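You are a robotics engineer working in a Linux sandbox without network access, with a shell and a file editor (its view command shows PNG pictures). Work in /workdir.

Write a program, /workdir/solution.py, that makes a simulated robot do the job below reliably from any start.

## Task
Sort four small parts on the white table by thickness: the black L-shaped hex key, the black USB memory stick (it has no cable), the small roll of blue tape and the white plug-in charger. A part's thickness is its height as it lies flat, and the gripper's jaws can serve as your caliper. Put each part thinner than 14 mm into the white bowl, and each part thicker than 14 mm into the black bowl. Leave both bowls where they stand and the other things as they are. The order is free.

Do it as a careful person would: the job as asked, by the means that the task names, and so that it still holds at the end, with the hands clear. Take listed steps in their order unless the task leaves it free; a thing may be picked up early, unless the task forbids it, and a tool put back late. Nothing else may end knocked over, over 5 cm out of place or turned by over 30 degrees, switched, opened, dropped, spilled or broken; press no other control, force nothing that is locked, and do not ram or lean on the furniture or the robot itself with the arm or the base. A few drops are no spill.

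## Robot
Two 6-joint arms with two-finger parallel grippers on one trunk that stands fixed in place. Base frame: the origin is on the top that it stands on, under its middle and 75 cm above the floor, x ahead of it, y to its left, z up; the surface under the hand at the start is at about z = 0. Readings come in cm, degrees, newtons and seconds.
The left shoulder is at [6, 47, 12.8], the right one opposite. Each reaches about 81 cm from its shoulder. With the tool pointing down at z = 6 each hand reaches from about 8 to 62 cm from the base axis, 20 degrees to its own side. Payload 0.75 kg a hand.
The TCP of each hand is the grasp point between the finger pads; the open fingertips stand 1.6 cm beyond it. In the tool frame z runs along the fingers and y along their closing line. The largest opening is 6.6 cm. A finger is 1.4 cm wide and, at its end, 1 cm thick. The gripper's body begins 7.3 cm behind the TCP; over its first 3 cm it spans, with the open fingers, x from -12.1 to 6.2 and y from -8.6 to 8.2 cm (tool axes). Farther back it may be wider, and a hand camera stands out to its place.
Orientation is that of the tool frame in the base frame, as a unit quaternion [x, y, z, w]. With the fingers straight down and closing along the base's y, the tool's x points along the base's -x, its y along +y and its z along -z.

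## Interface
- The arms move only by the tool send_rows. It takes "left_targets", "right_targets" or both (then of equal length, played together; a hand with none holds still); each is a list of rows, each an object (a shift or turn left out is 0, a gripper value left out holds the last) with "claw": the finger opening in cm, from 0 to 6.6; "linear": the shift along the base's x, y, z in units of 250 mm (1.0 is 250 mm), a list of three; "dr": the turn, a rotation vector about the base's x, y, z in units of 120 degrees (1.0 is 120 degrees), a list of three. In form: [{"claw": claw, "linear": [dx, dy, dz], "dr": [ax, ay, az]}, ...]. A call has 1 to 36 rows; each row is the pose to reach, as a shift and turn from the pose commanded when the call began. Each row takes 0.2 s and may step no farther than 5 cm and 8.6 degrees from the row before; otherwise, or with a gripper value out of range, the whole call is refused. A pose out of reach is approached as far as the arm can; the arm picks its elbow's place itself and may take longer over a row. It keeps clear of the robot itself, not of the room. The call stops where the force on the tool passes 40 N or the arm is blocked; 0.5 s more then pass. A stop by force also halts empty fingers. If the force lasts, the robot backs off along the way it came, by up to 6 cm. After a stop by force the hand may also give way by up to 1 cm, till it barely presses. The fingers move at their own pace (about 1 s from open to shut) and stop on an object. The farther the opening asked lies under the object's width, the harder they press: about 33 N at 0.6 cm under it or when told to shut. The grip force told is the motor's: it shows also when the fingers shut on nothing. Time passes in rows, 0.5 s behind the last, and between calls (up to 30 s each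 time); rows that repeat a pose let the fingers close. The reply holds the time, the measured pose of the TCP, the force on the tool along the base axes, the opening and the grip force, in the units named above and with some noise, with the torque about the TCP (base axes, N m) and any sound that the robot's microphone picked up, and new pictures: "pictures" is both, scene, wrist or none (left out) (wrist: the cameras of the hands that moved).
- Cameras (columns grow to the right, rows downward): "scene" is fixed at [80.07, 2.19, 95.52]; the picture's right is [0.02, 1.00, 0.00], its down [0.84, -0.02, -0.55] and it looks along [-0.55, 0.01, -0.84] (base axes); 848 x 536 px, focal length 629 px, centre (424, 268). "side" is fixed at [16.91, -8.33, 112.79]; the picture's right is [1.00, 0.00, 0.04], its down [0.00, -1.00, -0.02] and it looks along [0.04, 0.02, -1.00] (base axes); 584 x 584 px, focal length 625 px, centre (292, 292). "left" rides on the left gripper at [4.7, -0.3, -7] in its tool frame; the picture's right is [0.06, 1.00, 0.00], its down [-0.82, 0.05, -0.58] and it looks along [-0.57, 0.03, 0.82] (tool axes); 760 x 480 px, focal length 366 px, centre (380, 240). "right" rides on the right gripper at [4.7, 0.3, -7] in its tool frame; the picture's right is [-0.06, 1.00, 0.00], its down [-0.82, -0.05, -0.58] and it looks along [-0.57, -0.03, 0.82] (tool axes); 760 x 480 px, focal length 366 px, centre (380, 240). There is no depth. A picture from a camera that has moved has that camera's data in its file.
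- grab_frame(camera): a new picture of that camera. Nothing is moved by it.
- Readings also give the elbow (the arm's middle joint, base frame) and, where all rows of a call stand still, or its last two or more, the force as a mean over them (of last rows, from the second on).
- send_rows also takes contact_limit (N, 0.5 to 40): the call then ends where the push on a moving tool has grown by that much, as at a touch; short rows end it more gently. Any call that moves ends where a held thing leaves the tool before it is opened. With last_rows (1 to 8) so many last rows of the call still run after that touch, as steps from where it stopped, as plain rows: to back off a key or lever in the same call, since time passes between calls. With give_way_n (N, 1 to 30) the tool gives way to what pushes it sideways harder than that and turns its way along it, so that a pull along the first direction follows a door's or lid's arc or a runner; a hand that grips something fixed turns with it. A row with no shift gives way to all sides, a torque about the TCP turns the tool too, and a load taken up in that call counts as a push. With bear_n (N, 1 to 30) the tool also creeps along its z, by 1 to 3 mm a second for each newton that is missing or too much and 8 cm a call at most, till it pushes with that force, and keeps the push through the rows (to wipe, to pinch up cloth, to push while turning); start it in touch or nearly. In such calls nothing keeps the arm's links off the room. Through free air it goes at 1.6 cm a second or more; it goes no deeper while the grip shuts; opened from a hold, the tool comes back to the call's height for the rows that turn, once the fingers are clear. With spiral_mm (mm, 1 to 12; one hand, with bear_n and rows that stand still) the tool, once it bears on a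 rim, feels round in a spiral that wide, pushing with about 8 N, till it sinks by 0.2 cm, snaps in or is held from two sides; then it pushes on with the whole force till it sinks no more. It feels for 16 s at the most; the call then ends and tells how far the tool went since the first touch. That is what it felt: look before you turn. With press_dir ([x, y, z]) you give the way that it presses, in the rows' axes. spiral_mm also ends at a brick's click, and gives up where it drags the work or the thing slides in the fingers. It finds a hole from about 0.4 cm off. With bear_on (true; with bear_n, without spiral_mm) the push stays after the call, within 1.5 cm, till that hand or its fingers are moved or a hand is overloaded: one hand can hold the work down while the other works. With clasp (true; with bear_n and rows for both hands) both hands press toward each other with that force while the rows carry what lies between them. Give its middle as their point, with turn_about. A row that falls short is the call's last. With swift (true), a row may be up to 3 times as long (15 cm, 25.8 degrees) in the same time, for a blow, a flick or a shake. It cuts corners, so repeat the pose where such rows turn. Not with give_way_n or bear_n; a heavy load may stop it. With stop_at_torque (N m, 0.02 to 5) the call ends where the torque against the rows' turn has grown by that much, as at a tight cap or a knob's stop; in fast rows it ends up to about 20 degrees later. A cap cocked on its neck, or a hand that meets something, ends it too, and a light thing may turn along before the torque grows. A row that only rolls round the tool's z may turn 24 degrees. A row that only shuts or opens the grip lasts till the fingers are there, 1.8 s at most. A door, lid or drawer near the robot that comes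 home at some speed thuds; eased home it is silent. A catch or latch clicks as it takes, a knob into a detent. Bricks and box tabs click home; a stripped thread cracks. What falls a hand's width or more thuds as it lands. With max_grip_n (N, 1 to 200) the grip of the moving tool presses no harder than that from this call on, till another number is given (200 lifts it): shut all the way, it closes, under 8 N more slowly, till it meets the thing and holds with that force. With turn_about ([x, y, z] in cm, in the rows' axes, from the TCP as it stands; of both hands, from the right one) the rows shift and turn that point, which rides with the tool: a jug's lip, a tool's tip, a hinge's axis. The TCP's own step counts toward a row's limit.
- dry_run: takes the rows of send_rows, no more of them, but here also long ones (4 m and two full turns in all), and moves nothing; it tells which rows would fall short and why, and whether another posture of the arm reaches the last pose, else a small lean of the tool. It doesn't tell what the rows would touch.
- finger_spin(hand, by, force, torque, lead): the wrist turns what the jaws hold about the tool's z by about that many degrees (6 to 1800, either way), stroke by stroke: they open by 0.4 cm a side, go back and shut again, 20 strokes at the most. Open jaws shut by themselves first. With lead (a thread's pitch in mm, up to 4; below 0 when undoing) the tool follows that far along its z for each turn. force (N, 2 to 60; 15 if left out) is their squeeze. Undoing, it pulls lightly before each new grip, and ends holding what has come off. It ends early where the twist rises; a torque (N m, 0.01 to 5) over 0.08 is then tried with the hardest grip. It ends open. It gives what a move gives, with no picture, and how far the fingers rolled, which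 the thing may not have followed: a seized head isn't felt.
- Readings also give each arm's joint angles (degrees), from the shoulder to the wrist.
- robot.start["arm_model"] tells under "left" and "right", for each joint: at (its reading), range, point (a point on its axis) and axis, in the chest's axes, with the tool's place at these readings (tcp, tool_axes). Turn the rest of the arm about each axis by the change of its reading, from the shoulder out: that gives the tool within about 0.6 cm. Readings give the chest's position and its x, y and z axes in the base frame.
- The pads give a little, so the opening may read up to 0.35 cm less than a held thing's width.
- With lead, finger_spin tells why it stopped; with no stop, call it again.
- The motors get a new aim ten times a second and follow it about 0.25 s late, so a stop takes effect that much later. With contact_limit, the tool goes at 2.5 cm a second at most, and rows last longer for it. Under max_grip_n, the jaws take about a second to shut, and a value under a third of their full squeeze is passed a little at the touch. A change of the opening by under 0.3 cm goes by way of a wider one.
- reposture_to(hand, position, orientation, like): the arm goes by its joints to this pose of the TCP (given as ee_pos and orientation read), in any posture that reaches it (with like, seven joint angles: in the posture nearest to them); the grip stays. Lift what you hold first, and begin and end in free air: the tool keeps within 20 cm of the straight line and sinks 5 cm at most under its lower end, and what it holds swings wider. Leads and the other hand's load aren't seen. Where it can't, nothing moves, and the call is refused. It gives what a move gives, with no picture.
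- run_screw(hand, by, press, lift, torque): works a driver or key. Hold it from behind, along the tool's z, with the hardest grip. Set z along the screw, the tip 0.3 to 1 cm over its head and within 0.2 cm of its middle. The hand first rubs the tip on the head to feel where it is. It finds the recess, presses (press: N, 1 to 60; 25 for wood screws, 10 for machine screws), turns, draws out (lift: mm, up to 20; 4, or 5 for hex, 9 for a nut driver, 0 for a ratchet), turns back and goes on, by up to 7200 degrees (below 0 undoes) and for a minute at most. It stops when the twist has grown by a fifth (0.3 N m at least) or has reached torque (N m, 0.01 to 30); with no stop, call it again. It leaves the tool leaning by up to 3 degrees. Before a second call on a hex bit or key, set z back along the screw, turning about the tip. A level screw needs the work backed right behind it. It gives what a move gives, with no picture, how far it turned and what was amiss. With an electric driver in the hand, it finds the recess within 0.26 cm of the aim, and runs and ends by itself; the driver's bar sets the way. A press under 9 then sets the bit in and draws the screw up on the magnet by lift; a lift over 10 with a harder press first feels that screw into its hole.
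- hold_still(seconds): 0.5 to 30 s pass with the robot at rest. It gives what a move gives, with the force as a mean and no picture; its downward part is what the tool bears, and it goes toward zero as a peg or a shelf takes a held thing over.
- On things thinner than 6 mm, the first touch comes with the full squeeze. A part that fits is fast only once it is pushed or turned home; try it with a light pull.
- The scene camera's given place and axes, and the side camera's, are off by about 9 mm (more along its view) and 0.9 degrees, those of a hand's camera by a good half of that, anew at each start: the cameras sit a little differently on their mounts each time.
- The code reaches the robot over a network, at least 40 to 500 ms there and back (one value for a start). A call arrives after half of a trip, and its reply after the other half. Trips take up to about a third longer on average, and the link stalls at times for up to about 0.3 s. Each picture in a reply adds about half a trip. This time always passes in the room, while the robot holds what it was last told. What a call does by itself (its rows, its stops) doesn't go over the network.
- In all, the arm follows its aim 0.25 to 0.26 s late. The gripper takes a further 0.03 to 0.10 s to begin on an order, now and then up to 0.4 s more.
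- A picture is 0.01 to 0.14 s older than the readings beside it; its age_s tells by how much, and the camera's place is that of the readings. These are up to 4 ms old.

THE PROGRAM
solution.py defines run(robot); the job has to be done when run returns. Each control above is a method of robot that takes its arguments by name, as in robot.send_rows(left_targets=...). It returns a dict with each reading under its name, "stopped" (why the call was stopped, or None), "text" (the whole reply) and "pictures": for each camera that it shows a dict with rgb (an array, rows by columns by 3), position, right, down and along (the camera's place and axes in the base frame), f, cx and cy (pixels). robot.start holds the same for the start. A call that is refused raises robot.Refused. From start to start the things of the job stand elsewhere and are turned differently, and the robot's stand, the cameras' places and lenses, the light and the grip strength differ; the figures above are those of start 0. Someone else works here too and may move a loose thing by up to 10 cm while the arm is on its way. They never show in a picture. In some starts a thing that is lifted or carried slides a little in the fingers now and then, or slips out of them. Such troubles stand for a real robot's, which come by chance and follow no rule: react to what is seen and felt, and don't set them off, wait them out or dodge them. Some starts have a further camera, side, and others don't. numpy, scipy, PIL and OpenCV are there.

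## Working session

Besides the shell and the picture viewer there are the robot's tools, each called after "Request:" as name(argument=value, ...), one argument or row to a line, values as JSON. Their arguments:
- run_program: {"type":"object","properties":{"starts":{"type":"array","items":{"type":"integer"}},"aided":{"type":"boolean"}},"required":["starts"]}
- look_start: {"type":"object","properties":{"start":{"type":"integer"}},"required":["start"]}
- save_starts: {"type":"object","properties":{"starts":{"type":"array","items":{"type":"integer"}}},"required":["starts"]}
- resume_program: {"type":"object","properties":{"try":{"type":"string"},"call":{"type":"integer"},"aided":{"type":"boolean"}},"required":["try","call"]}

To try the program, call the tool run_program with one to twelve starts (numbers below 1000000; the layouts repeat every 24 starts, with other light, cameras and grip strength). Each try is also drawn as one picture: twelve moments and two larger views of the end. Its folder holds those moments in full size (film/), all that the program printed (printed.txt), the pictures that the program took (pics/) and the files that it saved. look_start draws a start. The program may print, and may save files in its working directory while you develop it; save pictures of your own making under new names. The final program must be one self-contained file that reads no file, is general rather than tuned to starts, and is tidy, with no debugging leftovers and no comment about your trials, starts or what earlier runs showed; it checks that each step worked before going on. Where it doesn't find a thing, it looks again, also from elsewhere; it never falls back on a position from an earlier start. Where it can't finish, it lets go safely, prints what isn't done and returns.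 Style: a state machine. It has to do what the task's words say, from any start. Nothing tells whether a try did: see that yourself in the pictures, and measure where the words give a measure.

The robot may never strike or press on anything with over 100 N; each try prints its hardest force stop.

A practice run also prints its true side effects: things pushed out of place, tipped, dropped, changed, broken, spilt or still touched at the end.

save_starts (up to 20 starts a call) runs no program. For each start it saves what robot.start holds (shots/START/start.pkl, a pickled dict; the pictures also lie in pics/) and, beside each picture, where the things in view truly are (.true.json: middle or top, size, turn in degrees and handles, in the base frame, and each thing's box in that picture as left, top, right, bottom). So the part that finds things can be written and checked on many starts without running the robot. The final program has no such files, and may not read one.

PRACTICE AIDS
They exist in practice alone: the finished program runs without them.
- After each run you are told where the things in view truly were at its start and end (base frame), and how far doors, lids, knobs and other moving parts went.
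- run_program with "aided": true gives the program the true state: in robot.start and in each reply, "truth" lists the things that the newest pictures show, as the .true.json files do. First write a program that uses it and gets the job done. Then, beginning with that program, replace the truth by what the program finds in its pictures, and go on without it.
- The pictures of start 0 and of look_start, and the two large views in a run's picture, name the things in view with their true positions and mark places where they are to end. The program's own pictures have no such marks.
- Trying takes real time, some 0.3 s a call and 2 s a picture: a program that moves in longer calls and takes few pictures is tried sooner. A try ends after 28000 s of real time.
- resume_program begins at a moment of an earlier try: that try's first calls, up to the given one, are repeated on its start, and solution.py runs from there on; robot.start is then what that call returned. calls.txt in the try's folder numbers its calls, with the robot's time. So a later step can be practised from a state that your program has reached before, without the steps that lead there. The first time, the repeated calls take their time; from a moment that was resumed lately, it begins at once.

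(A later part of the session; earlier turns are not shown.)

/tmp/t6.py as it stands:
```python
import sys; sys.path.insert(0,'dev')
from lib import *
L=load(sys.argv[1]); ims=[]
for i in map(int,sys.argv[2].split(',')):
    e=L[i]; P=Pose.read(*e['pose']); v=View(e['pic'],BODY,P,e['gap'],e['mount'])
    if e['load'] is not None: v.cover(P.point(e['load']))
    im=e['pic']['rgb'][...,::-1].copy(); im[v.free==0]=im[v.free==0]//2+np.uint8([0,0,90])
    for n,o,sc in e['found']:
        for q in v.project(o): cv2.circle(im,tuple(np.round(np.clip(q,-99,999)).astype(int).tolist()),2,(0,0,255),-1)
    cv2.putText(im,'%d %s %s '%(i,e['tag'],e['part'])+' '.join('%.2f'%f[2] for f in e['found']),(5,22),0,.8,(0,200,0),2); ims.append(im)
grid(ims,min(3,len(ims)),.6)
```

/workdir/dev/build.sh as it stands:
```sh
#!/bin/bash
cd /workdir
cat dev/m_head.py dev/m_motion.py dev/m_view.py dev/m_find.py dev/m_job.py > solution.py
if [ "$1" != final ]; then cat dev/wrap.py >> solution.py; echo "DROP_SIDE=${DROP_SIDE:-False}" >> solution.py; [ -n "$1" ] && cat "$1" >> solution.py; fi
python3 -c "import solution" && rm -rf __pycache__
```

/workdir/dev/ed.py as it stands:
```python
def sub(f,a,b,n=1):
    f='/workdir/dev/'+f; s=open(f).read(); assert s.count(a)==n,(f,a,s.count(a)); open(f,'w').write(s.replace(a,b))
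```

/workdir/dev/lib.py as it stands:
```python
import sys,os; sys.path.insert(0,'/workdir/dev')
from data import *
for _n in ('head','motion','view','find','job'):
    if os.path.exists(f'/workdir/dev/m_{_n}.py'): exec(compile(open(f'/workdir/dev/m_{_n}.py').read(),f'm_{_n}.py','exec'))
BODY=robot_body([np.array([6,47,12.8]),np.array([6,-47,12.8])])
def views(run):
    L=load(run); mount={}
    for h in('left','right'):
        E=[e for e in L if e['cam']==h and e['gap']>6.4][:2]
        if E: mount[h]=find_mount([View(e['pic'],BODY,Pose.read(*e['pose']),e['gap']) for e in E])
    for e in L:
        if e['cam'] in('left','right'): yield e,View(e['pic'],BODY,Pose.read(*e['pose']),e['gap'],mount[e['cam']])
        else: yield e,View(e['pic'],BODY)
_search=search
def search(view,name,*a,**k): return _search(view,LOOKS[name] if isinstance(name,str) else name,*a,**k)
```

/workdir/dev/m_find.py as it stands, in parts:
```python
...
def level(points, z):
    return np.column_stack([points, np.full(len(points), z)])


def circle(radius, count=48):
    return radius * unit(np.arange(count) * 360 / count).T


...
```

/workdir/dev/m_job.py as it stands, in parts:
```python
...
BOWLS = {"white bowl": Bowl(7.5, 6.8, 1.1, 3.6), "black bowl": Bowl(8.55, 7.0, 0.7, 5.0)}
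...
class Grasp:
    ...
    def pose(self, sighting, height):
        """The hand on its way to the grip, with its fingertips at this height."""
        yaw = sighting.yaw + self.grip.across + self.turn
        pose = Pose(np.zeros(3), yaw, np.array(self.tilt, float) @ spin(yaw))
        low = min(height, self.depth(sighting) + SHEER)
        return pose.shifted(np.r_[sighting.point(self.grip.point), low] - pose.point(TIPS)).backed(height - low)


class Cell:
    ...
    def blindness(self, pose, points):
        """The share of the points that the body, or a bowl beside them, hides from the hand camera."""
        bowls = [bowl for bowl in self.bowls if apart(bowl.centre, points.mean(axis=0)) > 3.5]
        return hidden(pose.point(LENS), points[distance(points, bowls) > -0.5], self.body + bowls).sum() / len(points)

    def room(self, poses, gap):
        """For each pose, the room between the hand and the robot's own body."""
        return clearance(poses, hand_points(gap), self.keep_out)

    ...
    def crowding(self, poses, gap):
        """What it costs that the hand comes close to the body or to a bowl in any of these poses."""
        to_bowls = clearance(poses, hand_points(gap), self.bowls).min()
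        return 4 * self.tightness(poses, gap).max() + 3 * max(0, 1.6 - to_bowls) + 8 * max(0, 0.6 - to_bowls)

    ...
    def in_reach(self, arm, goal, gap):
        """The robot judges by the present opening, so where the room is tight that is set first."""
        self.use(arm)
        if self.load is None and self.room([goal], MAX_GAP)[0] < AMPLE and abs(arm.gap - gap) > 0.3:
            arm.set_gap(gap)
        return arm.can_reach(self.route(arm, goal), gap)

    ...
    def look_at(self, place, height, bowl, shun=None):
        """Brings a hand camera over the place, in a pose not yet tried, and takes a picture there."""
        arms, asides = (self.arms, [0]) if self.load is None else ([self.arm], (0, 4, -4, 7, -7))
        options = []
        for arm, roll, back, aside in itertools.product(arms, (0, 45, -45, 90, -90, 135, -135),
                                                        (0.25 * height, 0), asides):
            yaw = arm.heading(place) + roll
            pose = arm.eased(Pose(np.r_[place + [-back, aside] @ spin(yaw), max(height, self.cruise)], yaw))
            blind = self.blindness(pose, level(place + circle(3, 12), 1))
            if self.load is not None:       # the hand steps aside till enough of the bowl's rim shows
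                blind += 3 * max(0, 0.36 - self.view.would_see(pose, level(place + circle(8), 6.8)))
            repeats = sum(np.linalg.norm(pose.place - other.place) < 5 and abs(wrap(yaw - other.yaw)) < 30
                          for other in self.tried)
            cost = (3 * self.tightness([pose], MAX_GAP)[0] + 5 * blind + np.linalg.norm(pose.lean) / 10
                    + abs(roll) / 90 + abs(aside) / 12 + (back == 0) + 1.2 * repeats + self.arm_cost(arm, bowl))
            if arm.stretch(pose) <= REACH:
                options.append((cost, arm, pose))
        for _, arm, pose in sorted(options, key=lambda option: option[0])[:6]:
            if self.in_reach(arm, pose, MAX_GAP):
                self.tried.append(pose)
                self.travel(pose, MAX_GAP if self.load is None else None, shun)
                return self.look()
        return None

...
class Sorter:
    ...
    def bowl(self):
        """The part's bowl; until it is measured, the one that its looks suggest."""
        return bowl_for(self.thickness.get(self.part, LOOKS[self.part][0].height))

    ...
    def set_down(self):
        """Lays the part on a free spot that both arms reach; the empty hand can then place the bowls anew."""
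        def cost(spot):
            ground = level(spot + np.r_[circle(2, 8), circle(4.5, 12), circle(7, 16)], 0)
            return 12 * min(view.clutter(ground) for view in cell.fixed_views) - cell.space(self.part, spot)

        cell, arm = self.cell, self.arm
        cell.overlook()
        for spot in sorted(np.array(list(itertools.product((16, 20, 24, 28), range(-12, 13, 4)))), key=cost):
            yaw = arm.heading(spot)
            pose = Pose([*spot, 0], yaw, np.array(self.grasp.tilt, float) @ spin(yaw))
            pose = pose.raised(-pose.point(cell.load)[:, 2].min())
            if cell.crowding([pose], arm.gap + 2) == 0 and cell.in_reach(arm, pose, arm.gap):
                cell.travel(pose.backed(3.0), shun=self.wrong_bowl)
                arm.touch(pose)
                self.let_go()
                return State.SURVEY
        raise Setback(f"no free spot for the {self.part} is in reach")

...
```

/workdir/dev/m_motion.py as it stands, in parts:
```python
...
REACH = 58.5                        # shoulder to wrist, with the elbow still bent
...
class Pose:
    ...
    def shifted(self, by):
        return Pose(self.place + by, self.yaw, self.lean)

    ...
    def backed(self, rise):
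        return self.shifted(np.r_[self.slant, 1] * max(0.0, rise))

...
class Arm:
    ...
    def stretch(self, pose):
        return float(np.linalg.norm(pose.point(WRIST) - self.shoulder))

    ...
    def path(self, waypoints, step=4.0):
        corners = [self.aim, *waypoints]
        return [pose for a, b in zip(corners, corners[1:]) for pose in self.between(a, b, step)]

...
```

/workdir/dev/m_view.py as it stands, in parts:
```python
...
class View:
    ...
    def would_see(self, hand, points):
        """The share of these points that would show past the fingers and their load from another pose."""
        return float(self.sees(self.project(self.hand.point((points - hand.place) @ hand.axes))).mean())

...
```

```bash
cd /workdir/dev; cat > /tmp/e2.py <<'EOF'
import sys; sys.path.insert(0,'/workdir/dev')
from ed import sub
sub('m_job.py','''        arms, asides = (self.arms, [0]) if self.load is None else ([self.arm], (0, 4, -4, 7, -7))
        options = []
        for arm, roll, back, aside in itertools.product(arms, (0, 45, -45, 90, -90, 135, -135),
                                                        (0.25 * height, 0), asides):
''','''        arms, offsets = self.arms, [(0.25 * height, 0), (0, 0)]
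        if self.load is not None:       # the hand may step aside to see past its load
            arms, offsets = [self.arm], itertools.product((4, 6, 0), (0, 4, -4, 7, -7))
        options = []
        for arm, roll, (back, aside) in itertools.product(arms, (0, 45, -45, 90, -90, 135, -135), offsets):
''')
sub('m_job.py','''            blind = self.blindness(pose, level(place + circle(3, 12), 1))
            if self.load is not None:       # the hand steps aside till enough of the bowl's rim shows
                blind += 3 * max(0, 0.36 - self.view.would_see(pose, level(place + circle(8), 6.8)))
''','''            blind = self.blindness(pose, level(place + circle(3, 12), 1))
            if self.load is not None:
                blind += 3 * max(0, 0.34 - self.rim_in_view(pose, place, BOWLS[bowl]))
''')
sub('m_job.py','''    def room(self, poses, gap):''','''    def rim_in_view(self, pose, place, bowl):
        """The share of the bowl's rim that shows past the load, even if the hand sags and is a little off."""
        rim = level(place + circle(bowl.rim), bowl.height)
        return min(self.view.would_see(pose.shifted([*off, -1]), rim) for off in circle(1.2, 4))

    def room(self, poses, gap):''')
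sub('m_job.py','''            if cell.crowding([pose], arm.gap + 2) == 0 and cell.in_reach(arm, pose, arm.gap):
''','''            easy = cell.crowding([pose], arm.gap + 2) == 0 and arm.stretch(pose.backed(3.0)) < REACH - 1
            if easy and cell.in_reach(arm, pose, arm.gap):
''')
EOF
python3 /tmp/e2.py; cd /workdir; dev/build.sh; grep -n "def look_at" -A28 dev/m_job.py
```

```text
218:    def look_at(self, place, height, bowl, shun=None):
219-        """Brings a hand camera over the place, in a pose not yet tried, and takes a picture there."""
220-        arms, offsets = self.arms, [(0.25 * height, 0), (0, 0)]
221-        if self.load is not None:       # the hand may step aside to see past its load
222-            arms, offsets = [self.arm], itertools.product((4, 6, 0), (0, 4, -4, 7, -7))
223-        options = []
224-        for arm, roll, (back, aside) in itertools.product(arms, (0, 45, -45, 90, -90, 135, -135), offsets):
225-            yaw = arm.heading(place) + roll
226-            pose = arm.eased(Pose(np.r_[place + [-back, aside] @ spin(yaw), max(height, self.cruise)], yaw))
227-            blind = self.blindness(pose, level(place + circle(3, 12), 1))
228-            if self.load is not None:
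229-                blind += 3 * max(0, 0.34 - self.rim_in_view(pose, place, BOWLS[bowl]))
230-            repeats = sum(np.linalg.norm(pose.place - other.place) < 5 and abs(wrap(yaw - other.yaw)) < 30
231-                          for other in self.tried)
232-            cost = (3 * self.tightness([pose], MAX_GAP)[0] + 5 * blind + np.linalg.norm(pose.lean) / 10
233-                    + abs(roll) / 90 + abs(aside) / 12 + (back == 0) + 1.2 * repeats + self.arm_cost(arm, bowl))
234-            if arm.stretch(pose) <= REACH:
235-                options.append((cost, arm, pose))
236-        for _, arm, pose in sorted(options, key=lambda option: option[0])[:6]:
237-            if self.in_reach(arm, pose, MAX_GAP):
238-                self.tried.append(pose)
239-                self.travel(pose, MAX_GAP if self.load is None else None, shun)
240-                return self.look()
241-        return None
242-
243-    def spot(self, name, place, height, bowl, shun=None, lenient=False):
244-        """Looks for the thing round the place; what is not seen plainly gets a second, closer look."""
245-        for second in (False, True):
246-            view = self.look_at(place, height, bowl, shun)
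```

Request:
run_program(
  starts=[168,148,149,150,151,152,153,154,155,156,157,165],
  aided=true,
)

```text
start 168: the program ran to its end; ended at 269 s after 228 calls; force stops 0; side effects: none; picture: runs/036_start168/film.png
truly, at the start (base frame, cm): usb stick middle [12.7, -24.9, 0.5], turned -52.0 degrees; cereal bowl middle [32.3, -24.8, 3.4], turned -9.0 degrees; usb charger middle [22.4, -5.9, 1.2], turned -150.0 degrees; takeout bowl middle [46.2, -4.1, 3.5], turned 100.0 degrees; insulating tape middle [5.9, -12.7, 1.0], turned -40.0 degrees; hex key middle [17.6, -36.8, 0.3], turned -45.0 degrees; potato middle [29.9, 45.9, 2.6], turned 70.0 degrees; raisin bagel middle [41.0, 34.3, 1.9]; marker pen middle [25.7, -48.0, 0.9], turned 0.0 degrees; onion middle [46.7, -30.0, 3.9], turned 10.0 degrees; dinner plate middle [53.7, -50.0, 1.3], turned 0.0 degrees; wide usb plug middle [24.6, 58.8, 0.3], turned -140.0 degrees; chilli middle [40.9, 22.8, 0.9], turned 0.0 degrees; long usb cable middle [53.8, 67.0, 0.2]; paper cup middle [60.7, -28.0, 5.6], turned 0.0 degrees; cross screwdriver middle [31.0, 76.0, 1.5], turned 8.0 degrees
truly, at the end (base frame, cm): usb stick middle [31.7, -24.8, 1.3], turned -133.0 degrees; cereal bowl middle [32.3, -24.8, 3.4], turned -9.0 degrees; usb charger middle [49.2, -9.5, 1.6], turned -136.0 degrees; takeout bowl middle [49.0, -9.4, 3.5], turned 101.0 degrees; insulating tape middle [48.8, -9.2, 3.8], turned -92.0 degrees; hex key middle [33.0, -23.2, 2.8], turned -45.0 degrees; potato middle [29.9, 45.9, 2.6], turned 70.0 degrees; marker pen middle [25.7, -48.0, 0.9], turned 0.0 degrees; wide usb plug middle [24.6, 58.8, 0.3], turned -140.0 degrees; raisin bagel middle [41.0, 34.3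, 1.9]; onion middle [46.7, -30.0, 3.9], turned 10.0 degrees; dinner plate middle [53.7, -50.0, 1.3], turned 0.0 degrees; chilli middle [40.9, 22.8, 0.9], turned 0.0 degrees; cross screwdriver middle [31.0, 76.0, 1.5], turned 8.0 degrees; long usb cable middle [53.8, 67.0, 0.2]; paper cup middle [60.7, -28.0, 5.6], turned 0.0 degrees
charger: 23 mm thick, for the black bowl
tape: 19 mm thick, for the black bowl
USB stick: 9 mm thick, for the white bowl
hex key: 4 mm thick, for the white bowl
all four parts are sorted
cpu 31 pics 36

start 148: the program ran to its end; ended at 275 s after 207 calls; force stops 0; side effects: none; picture: runs/036_start148/film.png
truly, at the start (base frame, cm): usb stick middle [13.3, -18.6, 0.5], turned 100.0 degrees; cereal bowl middle [31.2, -25.8, 3.4], turned 87.0 degrees; usb charger middle [14.0, 0.4, 1.2], turned 137.0 degrees; takeout bowl middle [43.6, -2.1, 3.5], turned 99.0 degrees; insulating tape middle [18.6, -8.9, 1.0], turned 69.0 degrees; hex key middle [11.8, -35.1, 0.3], turned 14.0 degrees; potato middle [29.9, 50.9, 2.6], turned 70.0 degrees; raisin bagel middle [41.0, 39.3, 1.9]; marker pen middle [27.2, -43.0, 0.9], turned 0.0 degrees; wide usb plug middle [24.6, 63.8, 0.3], turned -140.0 degrees; onion middle [48.2, -25.0, 3.9], turned 10.0 degrees; chilli middle [40.9, 27.8, 0.9], turned 0.0 degrees; banana middle [44.5, 19.2, 1.6]; dinner plate middle [55.2, -45.0, 1.3], turned 0.0 degrees; paper cup middle [62.2, -23.0, 5.6], turned 0.0 degrees
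truly, at the end (base frame, cm): usb stick middle [31.5, -25.6, 1.3], turned 39.0 degrees; cereal bowl middle [31.2, -25.8, 3.4], turned 87.0 degrees; usb charger middle [43.7, -1.6, 1.6], turned 50.0 degrees; takeout bowl middle [43.6, -2.1, 3.5], turned 99.0 degrees; insulating tape middle [43.8, -2.8, 3.8], turned 52.0 degrees; hex key middle [31.5, -24.7, 2.7], turned -38.0 degrees; potato middle [29.9, 50.9, 2.6], turned 70.0 degrees; marker pen middle [27.2, -43.0, 0.9], turned 0.0 degrees; raisin bagel middle [41.0, 39.3, 1.9]; wide usb plug middle [24.6, 63.8, 0.3], turned -140.0 degrees; chilli middle [40.9, 27.8, 0.9], turned 0.0 degrees; dinner plate middle [55.2, -45.0, 1.3], turned 0.0 degrees; onion middle [48.2, -25.0, 3.9], turned 10.0 degrees; banana middle [44.5, 19.2, 1.6]; cross screwdriver middle [31.0, 81.0, 1.5], turned 8.0 degrees; long usb cable middle [53.8, 72.0, 0.2]
charger: 24 mm thick, for the black bowl
tape: 19 mm thick, for the black bowl
USB stick: 9 mm thick, for the white bowl
hex key: 4 mm thick, for the white bowl
all four parts are sorted
cpu 31 pics 35

start 149: the program ran to its end; ended at 277 s after 224 calls; force stops 0; side effects: none; picture: runs/036_start149/film.png
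truly, at the start (base frame, cm): usb stick middle [18.5, -14.9, 0.5], turned -95.0 degrees; cereal bowl middle [30.8, -14.0, 3.4], turned 0.0 degrees; usb charger middle [9.1, 7.9, 1.2], turned -40.0 degrees; takeout bowl middle [39.0, 8.7, 3.5], turned -151.0 degrees; insulating tape middle [9.6, -5.1, 1.0], turned 85.0 degrees; hex key middle [17.0, -32.0, 0.3], turned -167.0 degrees; marker pen middle [24.8, -38.0, 0.9], turned 0.0 degrees; onion middle [45.8, -20.0, 3.9], turned 10.0 degrees; banana middle [44.5, 24.2, 1.6]; dinner plate middle [52.8, -40.0, 1.3], turned 0.0 degrees; chilli middle [40.9, 32.8, 0.9], turned 0.0 degrees; paper cup middle [59.8, -18.0, 5.6], turned 0.0 degrees
truly, at the end (base frame, cm): usb stick middle [31.1, -14.6, 1.3], turned -130.0 degrees; cereal bowl middle [30.8, -14.0, 3.4], turned 0.0 degrees; usb charger middle [39.7, 7.9, 1.6], turned -52.0 degrees; takeout bowl middle [39.0, 8.7, 3.5], turned -151.0 degrees; insulating tape middle [39.1, 8.8, 3.8], turned 104.0 degrees; hex key middle [32.0, -14.3, 2.7], turned -121.0 degrees; marker pen middle [24.8, -38.0, 0.9], turned 0.0 degrees; raisin bagel middle [41.0, 44.3, 1.9]; chilli middle [40.9, 32.8, 0.9], turned 0.0 degrees; dinner plate middle [52.8, -40.0, 1.3], turned 0.0 degrees; banana middle [44.5, 24.2, 1.6]; onion middle [45.8, -20.0, 3.9], turned 10.0 degrees
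charger: 24 mm thick, for the black bowl
tape: 19 mm thick, for the black bowl
USB stick: 9 mm thick, for the white bowl
hex key: 4 mm thick, for the white bowl
all four parts are sorted
cpu 25 pics 35

start 150: the program ran to its end; ended at 349 s after 288 calls; force stops 0; side effects: none; picture: runs/036_start150/film.png
truly, at the start (base frame, cm): usb stick middle [22.4, -8.5, 0.5], turned -151.0 degrees; cereal bowl middle [40.8, -18.5, 3.4], turned 0.0 degrees; usb charger middle [18.0, 15.3, 1.2], turned 169.0 degrees; takeout bowl middle [52.0, 8.6, 3.5], turned -20.0 degrees; insulating tape middle [31.9, -0.2, 1.0], turned 118.0 degrees; hex key middle [13.6, -18.2, 0.3], turned 11.0 degrees; banana middle [44.5, 24.2, 1.6]; chilli middle [40.9, 32.8, 0.9], turned 0.0 degrees; marker pen middle [35.1, -38.0, 0.9], turned 0.0 degrees; onion middle [56.1, -20.0, 3.9], turned 10.0 degrees; raisin bagel middle [41.0, 44.3, 1.9]; paper cup middle [70.1, -18.0, 5.6], turned 0.0 degrees
truly, at the end (base frame, cm): usb stick middle [40.3, -18.5, 1.3], turned -142.0 degrees; cereal bowl middle [40.8, -18.5, 3.4], turned 0.0 degrees; usb charger middle [50.8, 10.4, 1.6], turned 144.0 degrees; takeout bowl middle [52.0, 8.9, 3.5], turned -20.0 degrees; insulating tape middle [51.1, 9.9, 3.8], turned 158.0 degrees; hex key middle [40.7, -17.8, 2.6], turned 25.0 degrees; potato middle [29.9, 55.9, 2.6], turned 70.0 degrees; marker pen middle [35.1, -38.0, 0.9], turned 0.0 degrees; raisin bagel middle [41.0, 44.3, 1.9]; chilli middle [40.9, 32.8, 0.9], turned 0.0 degrees; wide usb plug middle [24.6, 68.8, 0.3], turned -140.0 degrees; banana middle [44.5, 24.2, 1.6]; dinner plate middle [63.1, -40.0, 1.3], turned 0.0 degrees; onion middle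 [56.1, -20.0, 3.9], turned 10.0 degrees
charger: 23 mm thick, for the black bowl
tape: 18 mm thick, for the black bowl
USB stick: 9 mm thick, for the white bowl
carry: the white bowl was not found
hex key: 5 mm thick, for the white bowl
all four parts are sorted
cpu 35 pics 59

start 151: the program ran to its end; ended at 316 s after 222 calls; force stops 0; side effects: none; picture: runs/036_start151/film.png
truly, at the start (base frame, cm): usb stick middle [9.9, -2.5, 0.5], turned 90.0 degrees; cereal bowl middle [28.3, -15.4, 3.4], turned 96.0 degrees; usb charger middle [22.6, 16.3, 1.2], turned -11.0 degrees; takeout bowl middle [39.1, 7.4, 3.5], turned -81.0 degrees; insulating tape middle [16.9, 3.9, 1.0], turned -75.0 degrees; hex key middle [15.5, -21.3, 0.3], turned 72.0 degrees; banana middle [44.5, 24.2, 1.6]; chilli middle [40.9, 32.8, 0.9], turned 0.0 degrees; onion middle [49.3, -20.0, 3.9], turned 10.0 degrees; marker pen middle [28.3, -38.0, 0.9], turned 0.0 degrees; raisin bagel middle [41.0, 44.3, 1.9]; paper cup middle [63.3, -18.0, 5.6], turned 0.0 degrees; dinner plate middle [56.3, -40.0, 1.3], turned 0.0 degrees
truly, at the end (base frame, cm): usb stick middle [28.6, -15.4, 1.3], turned 50.0 degrees; cereal bowl middle [28.3, -15.4, 3.4], turned 96.0 degrees; usb charger middle [39.7, 7.5, 1.6], turned -53.0 degrees; takeout bowl middle [39.1, 7.4, 3.5], turned -81.0 degrees; insulating tape middle [38.8, 8.7, 3.8], turned -59.0 degrees; hex key middle [27.5, -15.3, 2.6], turned 53.0 degrees; potato middle [29.9, 55.9, 2.6], turned 70.0 degrees; marker pen middle [28.3, -38.0, 0.9], turned 0.0 degrees; raisin bagel middle [41.0, 44.3, 1.9]; chilli middle [40.9, 32.8, 0.9], turned 0.0 degrees; wide usb plug middle [24.6, 68.8, 0.3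], turned -140.0 degrees; banana middle [44.5, 24.2, 1.6]; dinner plate middle [56.3, -40.0, 1.3], turned 0.0 degrees; onion middle [49.3, -20.0, 3.9], turned 10.0 degrees
charger: 23 mm thick, for the black bowl
tape: 19 mm thick, for the black bowl
USB stick: 8 mm thick, for the white bowl
hex key: 5 mm thick, for the white bowl
all four parts are sorted
cpu 26 pics 35

start 152: the program ran to its end; ended at 286 s after 239 calls; force stops 0; side effects: none; picture: runs/036_start152/film.png
truly, at the start (base frame, cm): usb stick middle [12.3, -14.6, 0.5], turned -167.0 degrees; cereal bowl middle [37.8, -15.2, 3.4], turned -178.0 degrees; usb charger middle [21.2, 6.3, 1.2], turned -76.0 degrees; takeout bowl middle [38.8, 8.6, 3.5], turned 2.0 degrees; insulating tape middle [12.2, -6.3, 1.0], turned -10.0 degrees; hex key middle [25.8, -35.1, 0.3], turned 169.0 degrees; marker pen middle [32.0, -41.5, 0.9], turned 0.0 degrees; onion middle [53.0, -23.5, 3.9], turned 10.0 degrees; banana middle [44.5, 24.2, 1.6]; chilli middle [40.9, 32.8, 0.9], turned 0.0 degrees; paper cup middle [67.0, -21.5, 5.6], turned 0.0 degrees; dinner plate middle [60.0, -43.5, 1.3], turned 0.0 degrees
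truly, at the end (base frame, cm): usb stick middle [37.7, -15.7, 1.3], turned -128.0 degrees; cereal bowl middle [37.8, -15.2, 3.4], turned -178.0 degrees; usb charger middle [39.5, 8.3, 1.6], turned -50.0 degrees; takeout bowl middle [38.8, 8.6, 3.5], turned 2.0 degrees; insulating tape middle [39.8, 9.0, 3.8], turned 39.0 degrees; hex key middle [38.3, -15.0, 3.1], turned -130.0 degrees; marker pen middle [32.0, -41.5, 0.9], turned 0.0 degrees; potato middle [29.9, 55.9, 2.6], turned 70.0 degrees; raisin bagel middle [41.0, 44.3, 1.9]; chilli middle [40.9, 32.8, 0.9], turned 0.0 degrees; banana middle [44.5, 24.2, 1.6]; dinner plate middle [60.0, -43.5, 1.3], turned 0.0 degrees; onion middle [53.0, -23.5, 3.9], turned 10.0 degrees
charger: 23 mm thick, for the black bowl
tape: 18 mm thick, for the black bowl
USB stick: 9 mm thick, for the white bowl
hex key: 5 mm thick, for the white bowl
all four parts are sorted
cpu 30 pics 42

start 153: the program ran to its end; ended at 284 s after 222 calls; force stops 0; side effects: none; picture: runs/036_start153/film.png
truly, at the start (base frame, cm): usb stick middle [18.1, -25.0, 0.5], turned -77.0 degrees; cereal bowl middle [38.1, -17.1, 3.4], turned 85.0 degrees; usb charger middle [19.8, 4.8, 1.2], turned -162.0 degrees; takeout bowl middle [39.2, 8.4, 3.5], turned -72.0 degrees; insulating tape middle [17.0, -2.4, 1.0], turned 177.0 degrees; hex key middle [26.9, -33.9, 0.3], turned -153.0 degrees; raisin bagel middle [41.0, 44.3, 1.9]; potato middle [29.9, 55.9, 2.6], turned 70.0 degrees; marker pen middle [32.0, -42.5, 0.9], turned 0.0 degrees; chilli middle [40.9, 32.8, 0.9], turned 0.0 degrees; onion middle [53.0, -24.5, 3.9], turned 10.0 degrees; banana middle [44.5, 24.2, 1.6]; dinner plate middle [60.0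, -44.5, 1.3], turned 0.0 degrees; paper cup middle [67.0, -22.5, 5.6], turned 0.0 degrees; long usb cable middle [53.8, 77.0, 0.2]
truly, at the end (base frame, cm): usb stick middle [37.6, -17.2, 1.3], turned -134.0 degrees; cereal bowl middle [38.1, -17.1, 3.4], turned 85.0 degrees; usb charger middle [39.8, 8.5, 1.6], turned -53.0 degrees; takeout bowl middle [39.2, 8.4, 3.5], turned -72.0 degrees; insulating tape middle [39.3, 9.5, 3.8], turned -166.0 degrees; hex key middle [39.3, -18.0, 3.0], turned -123.0 degrees; potato middle [29.9, 55.9, 2.6], turned 70.0 degrees; marker pen middle [32.0, -42.5, 0.9], turned 0.0 degrees; raisin bagel middle [41.0, 44.3, 1.9]; chilli middle [40.9, 32.8, 0.9], turned 0.0 degrees; wide usb plug middle [24.6, 68.8, 0.3], turned -140.0 degrees; banana middle [44.5, 24.2, 1.6]; dinner plate middle [60.0, -44.5, 1.3], turned 0.0 degrees; onion middle [53.0, -24.5, 3.9], turned 10.0 degrees
charger: 24 mm thick, for the black bowl
tape: 19 mm thick, for the black bowl
USB stick: 8 mm thick, for the white bowl
hex key: 5 mm thick, for the white bowl
all four parts are sorted
cpu 25 pics 35

start 154: the program ran to its end; ended at 324 s after 267 calls; force stops 0; side effects: none; picture: runs/036_start154/film.png
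truly, at the start (base frame, cm): usb stick middle [6.5, -17.2, 0.5], turned 46.0 degrees; cereal bowl middle [26.3, -28.5, 3.4], turned 87.0 degrees; usb charger middle [8.4, 6.7, 1.2], turned 103.0 degrees; takeout bowl middle [44.6, 2.4, 3.5], turned 22.0 degrees; insulating tape middle [14.1, -5.8, 1.0], turned -98.0 degrees; hex key middle [6.0, -29.2, 0.3], turned 141.0 degrees; potato middle [29.9, 50.9, 2.6], turned 70.0 degrees; marker pen middle [28.6, -43.0, 0.9], turned 0.0 degrees; raisin bagel middle [41.0, 39.3, 1.9]; wide usb plug middle [24.6, 63.8, 0.3], turned -140.0 degrees; chilli middle [40.9, 27.8, 0.9], turned 0.0 degrees; dinner plate middle [56.6, -45.0, 1.3], turned 0.0 degrees; onion middle [49.6, -25.0, 3.9], turned 10.0 degrees; banana middle [44.5, 19.2, 1.6]
truly, at the end (base frame, cm): usb stick middle [26.6, -29.1, 1.3], turned 41.0 degrees; cereal bowl middle [26.3, -28.5, 3.4], turned 87.0 degrees; usb charger middle [43.1, 2.6, 1.6], turned 128.0 degrees; takeout bowl middle [44.6, 2.4, 3.5], turned 22.0 degrees; insulating tape middle [46.4, 1.5, 3.0], turned -144.0 degrees; hex key middle [27.4, -29.2, 2.7], turned 48.0 degrees; potato middle [29.9, 50.9, 2.6], turned 70.0 degrees; marker pen middle [28.6, -43.0, 0.9], turned 0.0 degrees; raisin bagel middle [41.0, 39.3, 1.9]; wide usb plug middle [24.6, 63.8, 0.3], turned -140.0 degrees; chilli middle [40.9, 27.8, 0.9], turned 0.0 degrees; dinner plate middle [56.6, -45.0, 1.3], turned 0.0 degrees; onion middle [49.6, -25.0, 3.9], turned 10.0 degrees; banana middle [44.5, 19.2, 1.6]; cross screwdriver middle [31.0, 81.0, 1.5], turned 8.0 degrees; long usb cable middle [53.8, 72.0, 0.2]
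charger: 23 mm thick, for the black bowl
approach: the tape is no longer in sight
tape: 18 mm thick, for the black bowl
USB stick: 9 mm thick, for the white bowl
hex key: 5 mm thick, for the white bowl
seize: the hex key slipped out
recover: a move ended early: stopped in row 2 (right hand): the held thing left the tool; the commanded pose is now the measured one
all four parts are sorted
cpu 32 pics 42

start 155: the program ran to its end; ended at 256 s after 218 calls; force stops 0; side effects: none; picture: runs/036_start155/film.png
truly, at the start (base frame, cm): usb stick middle [12.4, -9.3, 0.5], turned -11.0 degrees; cereal bowl middle [40.8, -14.0, 3.4], turned 0.0 degrees; usb charger middle [22.7, 16.7, 1.2], turned 133.0 degrees; takeout bowl middle [53.9, 10.5, 3.5], turned 178.0 degrees; insulating tape middle [14.0, 0.2, 1.0], turned -4.0 degrees; hex key middle [16.6, -18.2, 0.3], turned -1.0 degrees; onion middle [55.8, -20.0, 3.9], turned 10.0 degrees; marker pen middle [34.8, -38.0, 0.9], turned 0.0 degrees; banana middle [44.5, 24.2, 1.6]; chilli middle [40.9, 32.8, 0.9], turned 0.0 degrees; paper cup middle [69.8, -18.0, 5.6], turned 0.0 degrees
truly, at the end (base frame, cm): usb stick middle [41.2, -14.1, 1.3], turned 40.0 degrees; cereal bowl middle [40.8, -14.0, 3.4], turned 0.0 degrees; usb charger middle [52.4, 10.6, 1.6], turned 144.0 degrees; takeout bowl middle [53.9, 10.5, 3.5], turned 178.0 degrees; insulating tape middle [53.2, 10.3, 3.8], turned 28.0 degrees; hex key middle [40.2, -13.1, 2.7], turned 27.0 degrees; potato middle [29.9, 55.9, 2.6], turned 70.0 degrees; raisin bagel middle [41.0, 44.3, 1.9]; marker pen middle [34.8, -38.0, 0.9], turned 0.0 degrees; chilli middle [40.9, 32.8, 0.9], turned 0.0 degrees; wide usb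 plug middle [24.6, 68.8, 0.3], turned -140.0 degrees; banana middle [44.5, 24.2, 1.6]; dinner plate middle [62.8, -40.0, 1.3], turned 0.0 degrees; onion middle [55.8, -20.0, 3.9], turned 10.0 degrees
truly, parts that move: clamp release lever turns from 0 (shut) to 20 (open) degrees: -0 at the start, -0 to -0 on the way, -0 at the end
charger: 24 mm thick, for the black bowl
tape: 19 mm thick, for the black bowl
USB stick: 9 mm thick, for the white bowl
hex key: 5 mm thick, for the white bowl
all four parts are sorted
cpu 25 pics 35

start 156: the program ran to its end; ended at 297 s after 216 calls; force stops 0; side effects: none; picture: runs/036_start156/film.png
truly, at the start (base frame, cm): usb stick middle [22.2, -12.9, 0.5], turned -62.0 degrees; cereal bowl middle [44.0, -15.2, 3.4], turned -3.0 degrees; usb charger middle [22.6, 10.5, 1.2], turned 15.0 degrees; takeout bowl middle [47.3, 10.2, 3.5], turned -165.0 degrees; insulating tape middle [27.0, -0.2, 1.0], turned -1.0 degrees; hex key middle [35.4, -29.5, 0.3], turned 111.0 degrees; marker pen middle [37.8, -38.0, 0.9], turned 0.0 degrees; onion middle [58.8, -20.0, 3.9], turned 10.0 degrees; banana middle [44.5, 24.2, 1.6]; dinner plate middle [65.8, -40.0, 1.3], turned 0.0 degrees; chilli middle [40.9, 32.8, 0.9], turned 0.0 degrees; paper cup middle [72.8, -18.0, 5.6], turned 0.0 degrees
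truly, at the end (base frame, cm): usb stick middle [43.5, -15.0, 1.3], turned -137.0 degrees; cereal bowl middle [44.0, -15.2, 3.4], turned -3.0 degrees; usb charger middle [48.2, 9.2, 1.6], turned -41.0 degrees; takeout bowl middle [47.3, 10.2, 3.5], turned -165.0 degrees; insulating tape middle [47.4, 9.8, 3.8], turned 24.0 degrees; hex key middle [45.1, -17.1, 3.1], turned 36.0 degrees; potato middle [29.9, 55.9, 2.6], turned 70.0 degrees; raisin bagel middle [41.0, 44.3, 1.9]; marker pen middle [37.8, -38.0, 0.9], turned 0.0 degrees; chilli middle [40.9, 32.8, 0.9], turned 0.0 degrees; wide usb plug middle [24.6, 68.8, 0.3], turned -140.0 degrees; banana middle [44.5, 24.2, 1.6]
truly, parts that move: clamp release lever turns from 0 (shut) to 20 (open) degrees: -0 at the start, -0 to -0 on the way, -0 at the end
charger: 24 mm thick, for the black bowl
tape: 19 mm thick, for the black bowl
USB stick: 9 mm thick, for the white bowl
hex key: 5 mm thick, for the white bowl
all four parts are sorted
cpu 23 pics 35

start 157: the program ran to its end; ended at 257 s after 220 calls; force stops 0; side effects: none; picture: runs/036_start157/film.png
truly, at the start (base frame, cm): usb stick middle [18.4, -19.4, 0.5], turned -44.0 degrees; cereal bowl middle [35.5, -19.9, 3.4], turned 108.0 degrees; usb charger middle [23.1, 4.2, 1.2], turned 113.0 degrees; takeout bowl middle [40.0, 9.5, 3.5], turned 14.0 degrees; insulating tape middle [15.7, -5.4, 1.0], turned 84.0 degrees; hex key middle [12.9, -30.2, 0.3], turned 72.0 degrees; raisin bagel middle [41.0, 44.3, 1.9]; marker pen middle [32.0, -41.8, 0.9], turned 0.0 degrees; potato middle [29.9, 55.9, 2.6], turned 70.0 degrees; chilli middle [40.9, 32.8, 0.9], turned 0.0 degrees; banana middle [44.5, 24.2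, 1.6]; onion middle [53.0, -23.8, 3.9], turned 10.0 degrees; wide usb plug middle [24.6, 68.8, 0.3], turned -140.0 degrees; dinner plate middle [60.0, -43.8, 1.3], turned 0.0 degrees; long usb cable middle [53.8, 77.0, 0.2]; paper cup middle [67.0, -21.8, 5.6], turned 0.0 degrees
truly, at the end (base frame, cm): usb stick middle [34.7, -19.8, 1.3], turned -127.0 degrees; cereal bowl middle [35.5, -19.9, 3.4], turned 108.0 degrees; usb charger middle [39.4, 10.1, 1.6], turned 133.0 degrees; takeout bowl middle [40.0, 9.5, 3.5], turned 14.0 degrees; insulating tape middle [39.9, 9.4, 3.8], turned 105.0 degrees; hex key middle [36.2, -21.3, 3.0], turned 43.0 degrees; marker pen middle [32.0, -41.8, 0.9], turned 0.0 degrees; potato middle [29.9, 55.9, 2.6], turned 70.0 degrees; raisin bagel middle [41.0, 44.3, 1.9]; chilli middle [40.9, 32.8, 0.9], turned 0.0 degrees; wide usb plug middle [24.6, 68.8, 0.3], turned -140.0 degrees; banana middle [44.5, 24.2, 1.6]; dinner plate middle [60.0, -43.8, 1.3], turned 0.0 degrees; onion middle [53.0, -23.8, 3.9], turned 10.0 degrees
charger: 24 mm thick, for the black bowl
tape: 19 mm thick, for the black bowl
USB stick: 9 mm thick, for the white bowl
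hex key: 5 mm thick, for the white bowl
all four parts are sorted
cpu 27 pics 35

start 165: the program ran to its end; ended at 259 s after 232 calls; force stops 0; side effects: none; picture: runs/036_start165/film.png
truly, at the start (base frame, cm): usb stick middle [17.4, -20.7, 0.5], turned 53.0 degrees; cereal bowl middle [38.0, -32.2, 3.4], turned -83.0 degrees; usb charger middle [13.7, -0.4, 1.2], turned 85.0 degrees; takeout bowl middle [51.8, -5.1, 3.5], turned -143.0 degrees; insulating tape middle [9.0, -10.6, 1.0], turned 45.0 degrees; hex key middle [22.8, -35.7, 0.3], turned -179.0 degrees; potato middle [29.9, 45.9, 2.6], turned 70.0 degrees; raisin bagel middle [41.0, 34.3, 1.9]; wide usb plug middle [24.6, 58.8, 0.3], turned -140.0 degrees; onion middle [53.0, -35.6, 3.9], turned 10.0 degrees; marker pen middle [32.0, -53.6, 0.9], turned 0.0 degrees; chilli middle [40.9, 22.8, 0.9], turned 0.0 degrees; long usb cable middle [53.8, 67.0, 0.2]; cross screwdriver middle [31.0, 76.0, 1.5], turned 8.0 degrees; banana middle [44.5, 14.2, 1.6]
truly, at the end (base frame, cm): usb stick middle [37.6, -31.1, 1.3], turned 25.0 degrees; cereal bowl middle [37.9, -32.1, 3.4], turned -83.0 degrees; usb charger middle [52.0, -4.0, 1.6], turned 32.0 degrees; takeout bowl middle [51.5, -4.9, 3.5], turned -142.0 degrees; insulating tape middle [48.8, -3.8, 3.0], turned -8.0 degrees; hex key middle [38.5, -32.1, 2.6], turned -150.0 degrees; potato middle [29.9, 45.9, 2.6], turned 70.0 degrees; marker pen middle [32.0, -53.6, 0.9], turned 0.0 degrees; wide usb plug middle [24.6, 58.8, 0.3], turned -140.0 degrees; raisin bagel middle [41.0, 34.3, 1.9]; onion middle [53.0, -35.6, 3.9], turned 10.0 degrees; chilli middle [40.9, 22.8, 0.9], turned 0.0 degrees; cross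 screwdriver middle [31.0, 76.0, 1.5], turned 8.0 degrees; dinner plate middle [60.0, -55.6, 1.3], turned 0.0 degrees; long usb cable middle [53.8, 67.0, 0.2]; banana middle [44.5, 14.2, 1.6]
charger: 23 mm thick, for the black bowl
tape: 18 mm thick, for the black bowl
USB stick: 8 mm thick, for the white bowl
hex key: 4 mm thick, for the white bowl
all four parts are sorted
cpu 28 pics 36
```

```bash
cd /workdir; for d in runs/036_start*; do echo == $d; grep -v '^      #' $d/trace.txt | awk '/^CARRY/{f=1} /^(RELEASE|SET_DOWN|RECOVER)/{f=0} f' | cut -c1-110 | awk '{printf "%s;", $0} /^CARRY/{ } END{print ""}' | sed 's/CARRY/\nCARRY/g; s/  */ /g; s/wrist //g; s/ bowl//g' | awk -F';' 'NF>4 || NF<=1{print}' ; done
```

```text
== runs/036_start148

== runs/036_start149

== runs/036_start150

CARRY USB stick #175 t209; p28 white: [L1 0.43 s0.56 e[0.1, 0.4]] [L1 0.26 s0.58 e[15.5, 13.4]]; p28 white: ; p29 white: [L1 0.98 s0.65 e[-0.1, 1.0]] [L0 0.91 s0.60 e[-0.0, 0.8]]; p29 white: [L0 1.00 s0.58 e[-0.2, 0.8]] [L0 0.80 s0.44 e[-1.9, -0.1]]; p30 white: [L1 0.57 s0.19 e[14.1, 2.0]] [L1 0.50 s0.33 e[4.7, -10.8]]; p30 white: ; p32 fixed white: [L0 0.72 s1.00 e[1.1, 1.0]] [L1 0.68 s1.00 e[0.2, 0.7]]; p32 fixed white: [L0 0.48 s1.00 e[2.6, 47.7]] [L0 0.44 s1.00 e[-1.0, 52.5]]; p33 white: [L1 0.80 s0.31 e[11.9, 4.5]] [L1 0.58 s0.42 e[13.7, 2.7]]; p33 white: ; p34 white: [L1 1.00 s0.25 e[-0.0, 0.3]] [L1 0.62 s0.35 e[12.5, 12.0]]; p34 white: [L0 0.97 s0.25 e[-0.2, 0.2]]; p35 white: ; p35 white: ; SETBACK the white was not found;
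CARRY USB stick #199 t236; p37 white: [L1 0.51 s0.56 e[14.8, 13.3]] [L1 0.38 s0.31 e[5.1, 7.0]]; p37 white: ; p38 white: [L1 1.00 s0.62 e[-0.1, 0.9]] [L0 0.95 s0.59 e[-0.1, 0.7]]; p38 white: [L0 0.97 s0.57 e[-0.1, 0.7]] [L0 0.62 s0.52 e[3.0, 1.3]]; p39 white: [L1 0.90 s0.40 e[-0.1, 0.7]] [L0 0.89 s0.39 e[-0.0, 0.9]]; p39 white: [L0 0.97 s0.39 e[-0.3, 0.5]];
== runs/036_start151

== runs/036_start152

CARRY hex key #210 t250; p33 white: [L1 0.57 s0.27 e[3.5, 0.5]] [L1 0.44 s0.35 e[0.9, 4.5]]; p33 white: ; p34 white: [L1 1.00 s0.31 e[-1.8, 21.8]] [L1 0.80 s0.31 e[-1.3, 0.9]]; p34 white: [L0 0.71 s0.31 e[-0.5, 1.5]]; p35 white: [L1 0.72 s0.40 e[-4.5, 22.0]] [L1 0.66 s0.50 e[-3.7, 22.6]]; p35 white: ; p37 fixed white: [L0 0.94 s1.00 e[1.7, -0.6]] [L1 0.71 s1.00 e[2.1, -0.1]]; p37 fixed white: [L0 0.43 s1.00 e[4.2, 46.3]] [L1 0.46 s0.52 e[0.7, 54.3]]; p38 white: [L1 0.92 s0.21 e[-1.0, -0.1]] [L1 0.68 s0.25 e[0.4, 1.4]]; p38 white: [L0 0.89 s0.27 e[-0.5, 0.8]];
== runs/036_start153

== runs/036_start154

== runs/036_start155

== runs/036_start156

== runs/036_start157

== runs/036_start165

== runs/036_start168
```

```bash
cd /workdir; OMP_NUM_THREADS=1 python3 /tmp/t6.py 036_start150 28,30,33,34,35,37; cp dev/m0.jpg dev/m1.jpg; OMP_NUM_THREADS=1 python3 /tmp/t6.py 036_start152 33,34,35,38
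```

```text
(no output)
```

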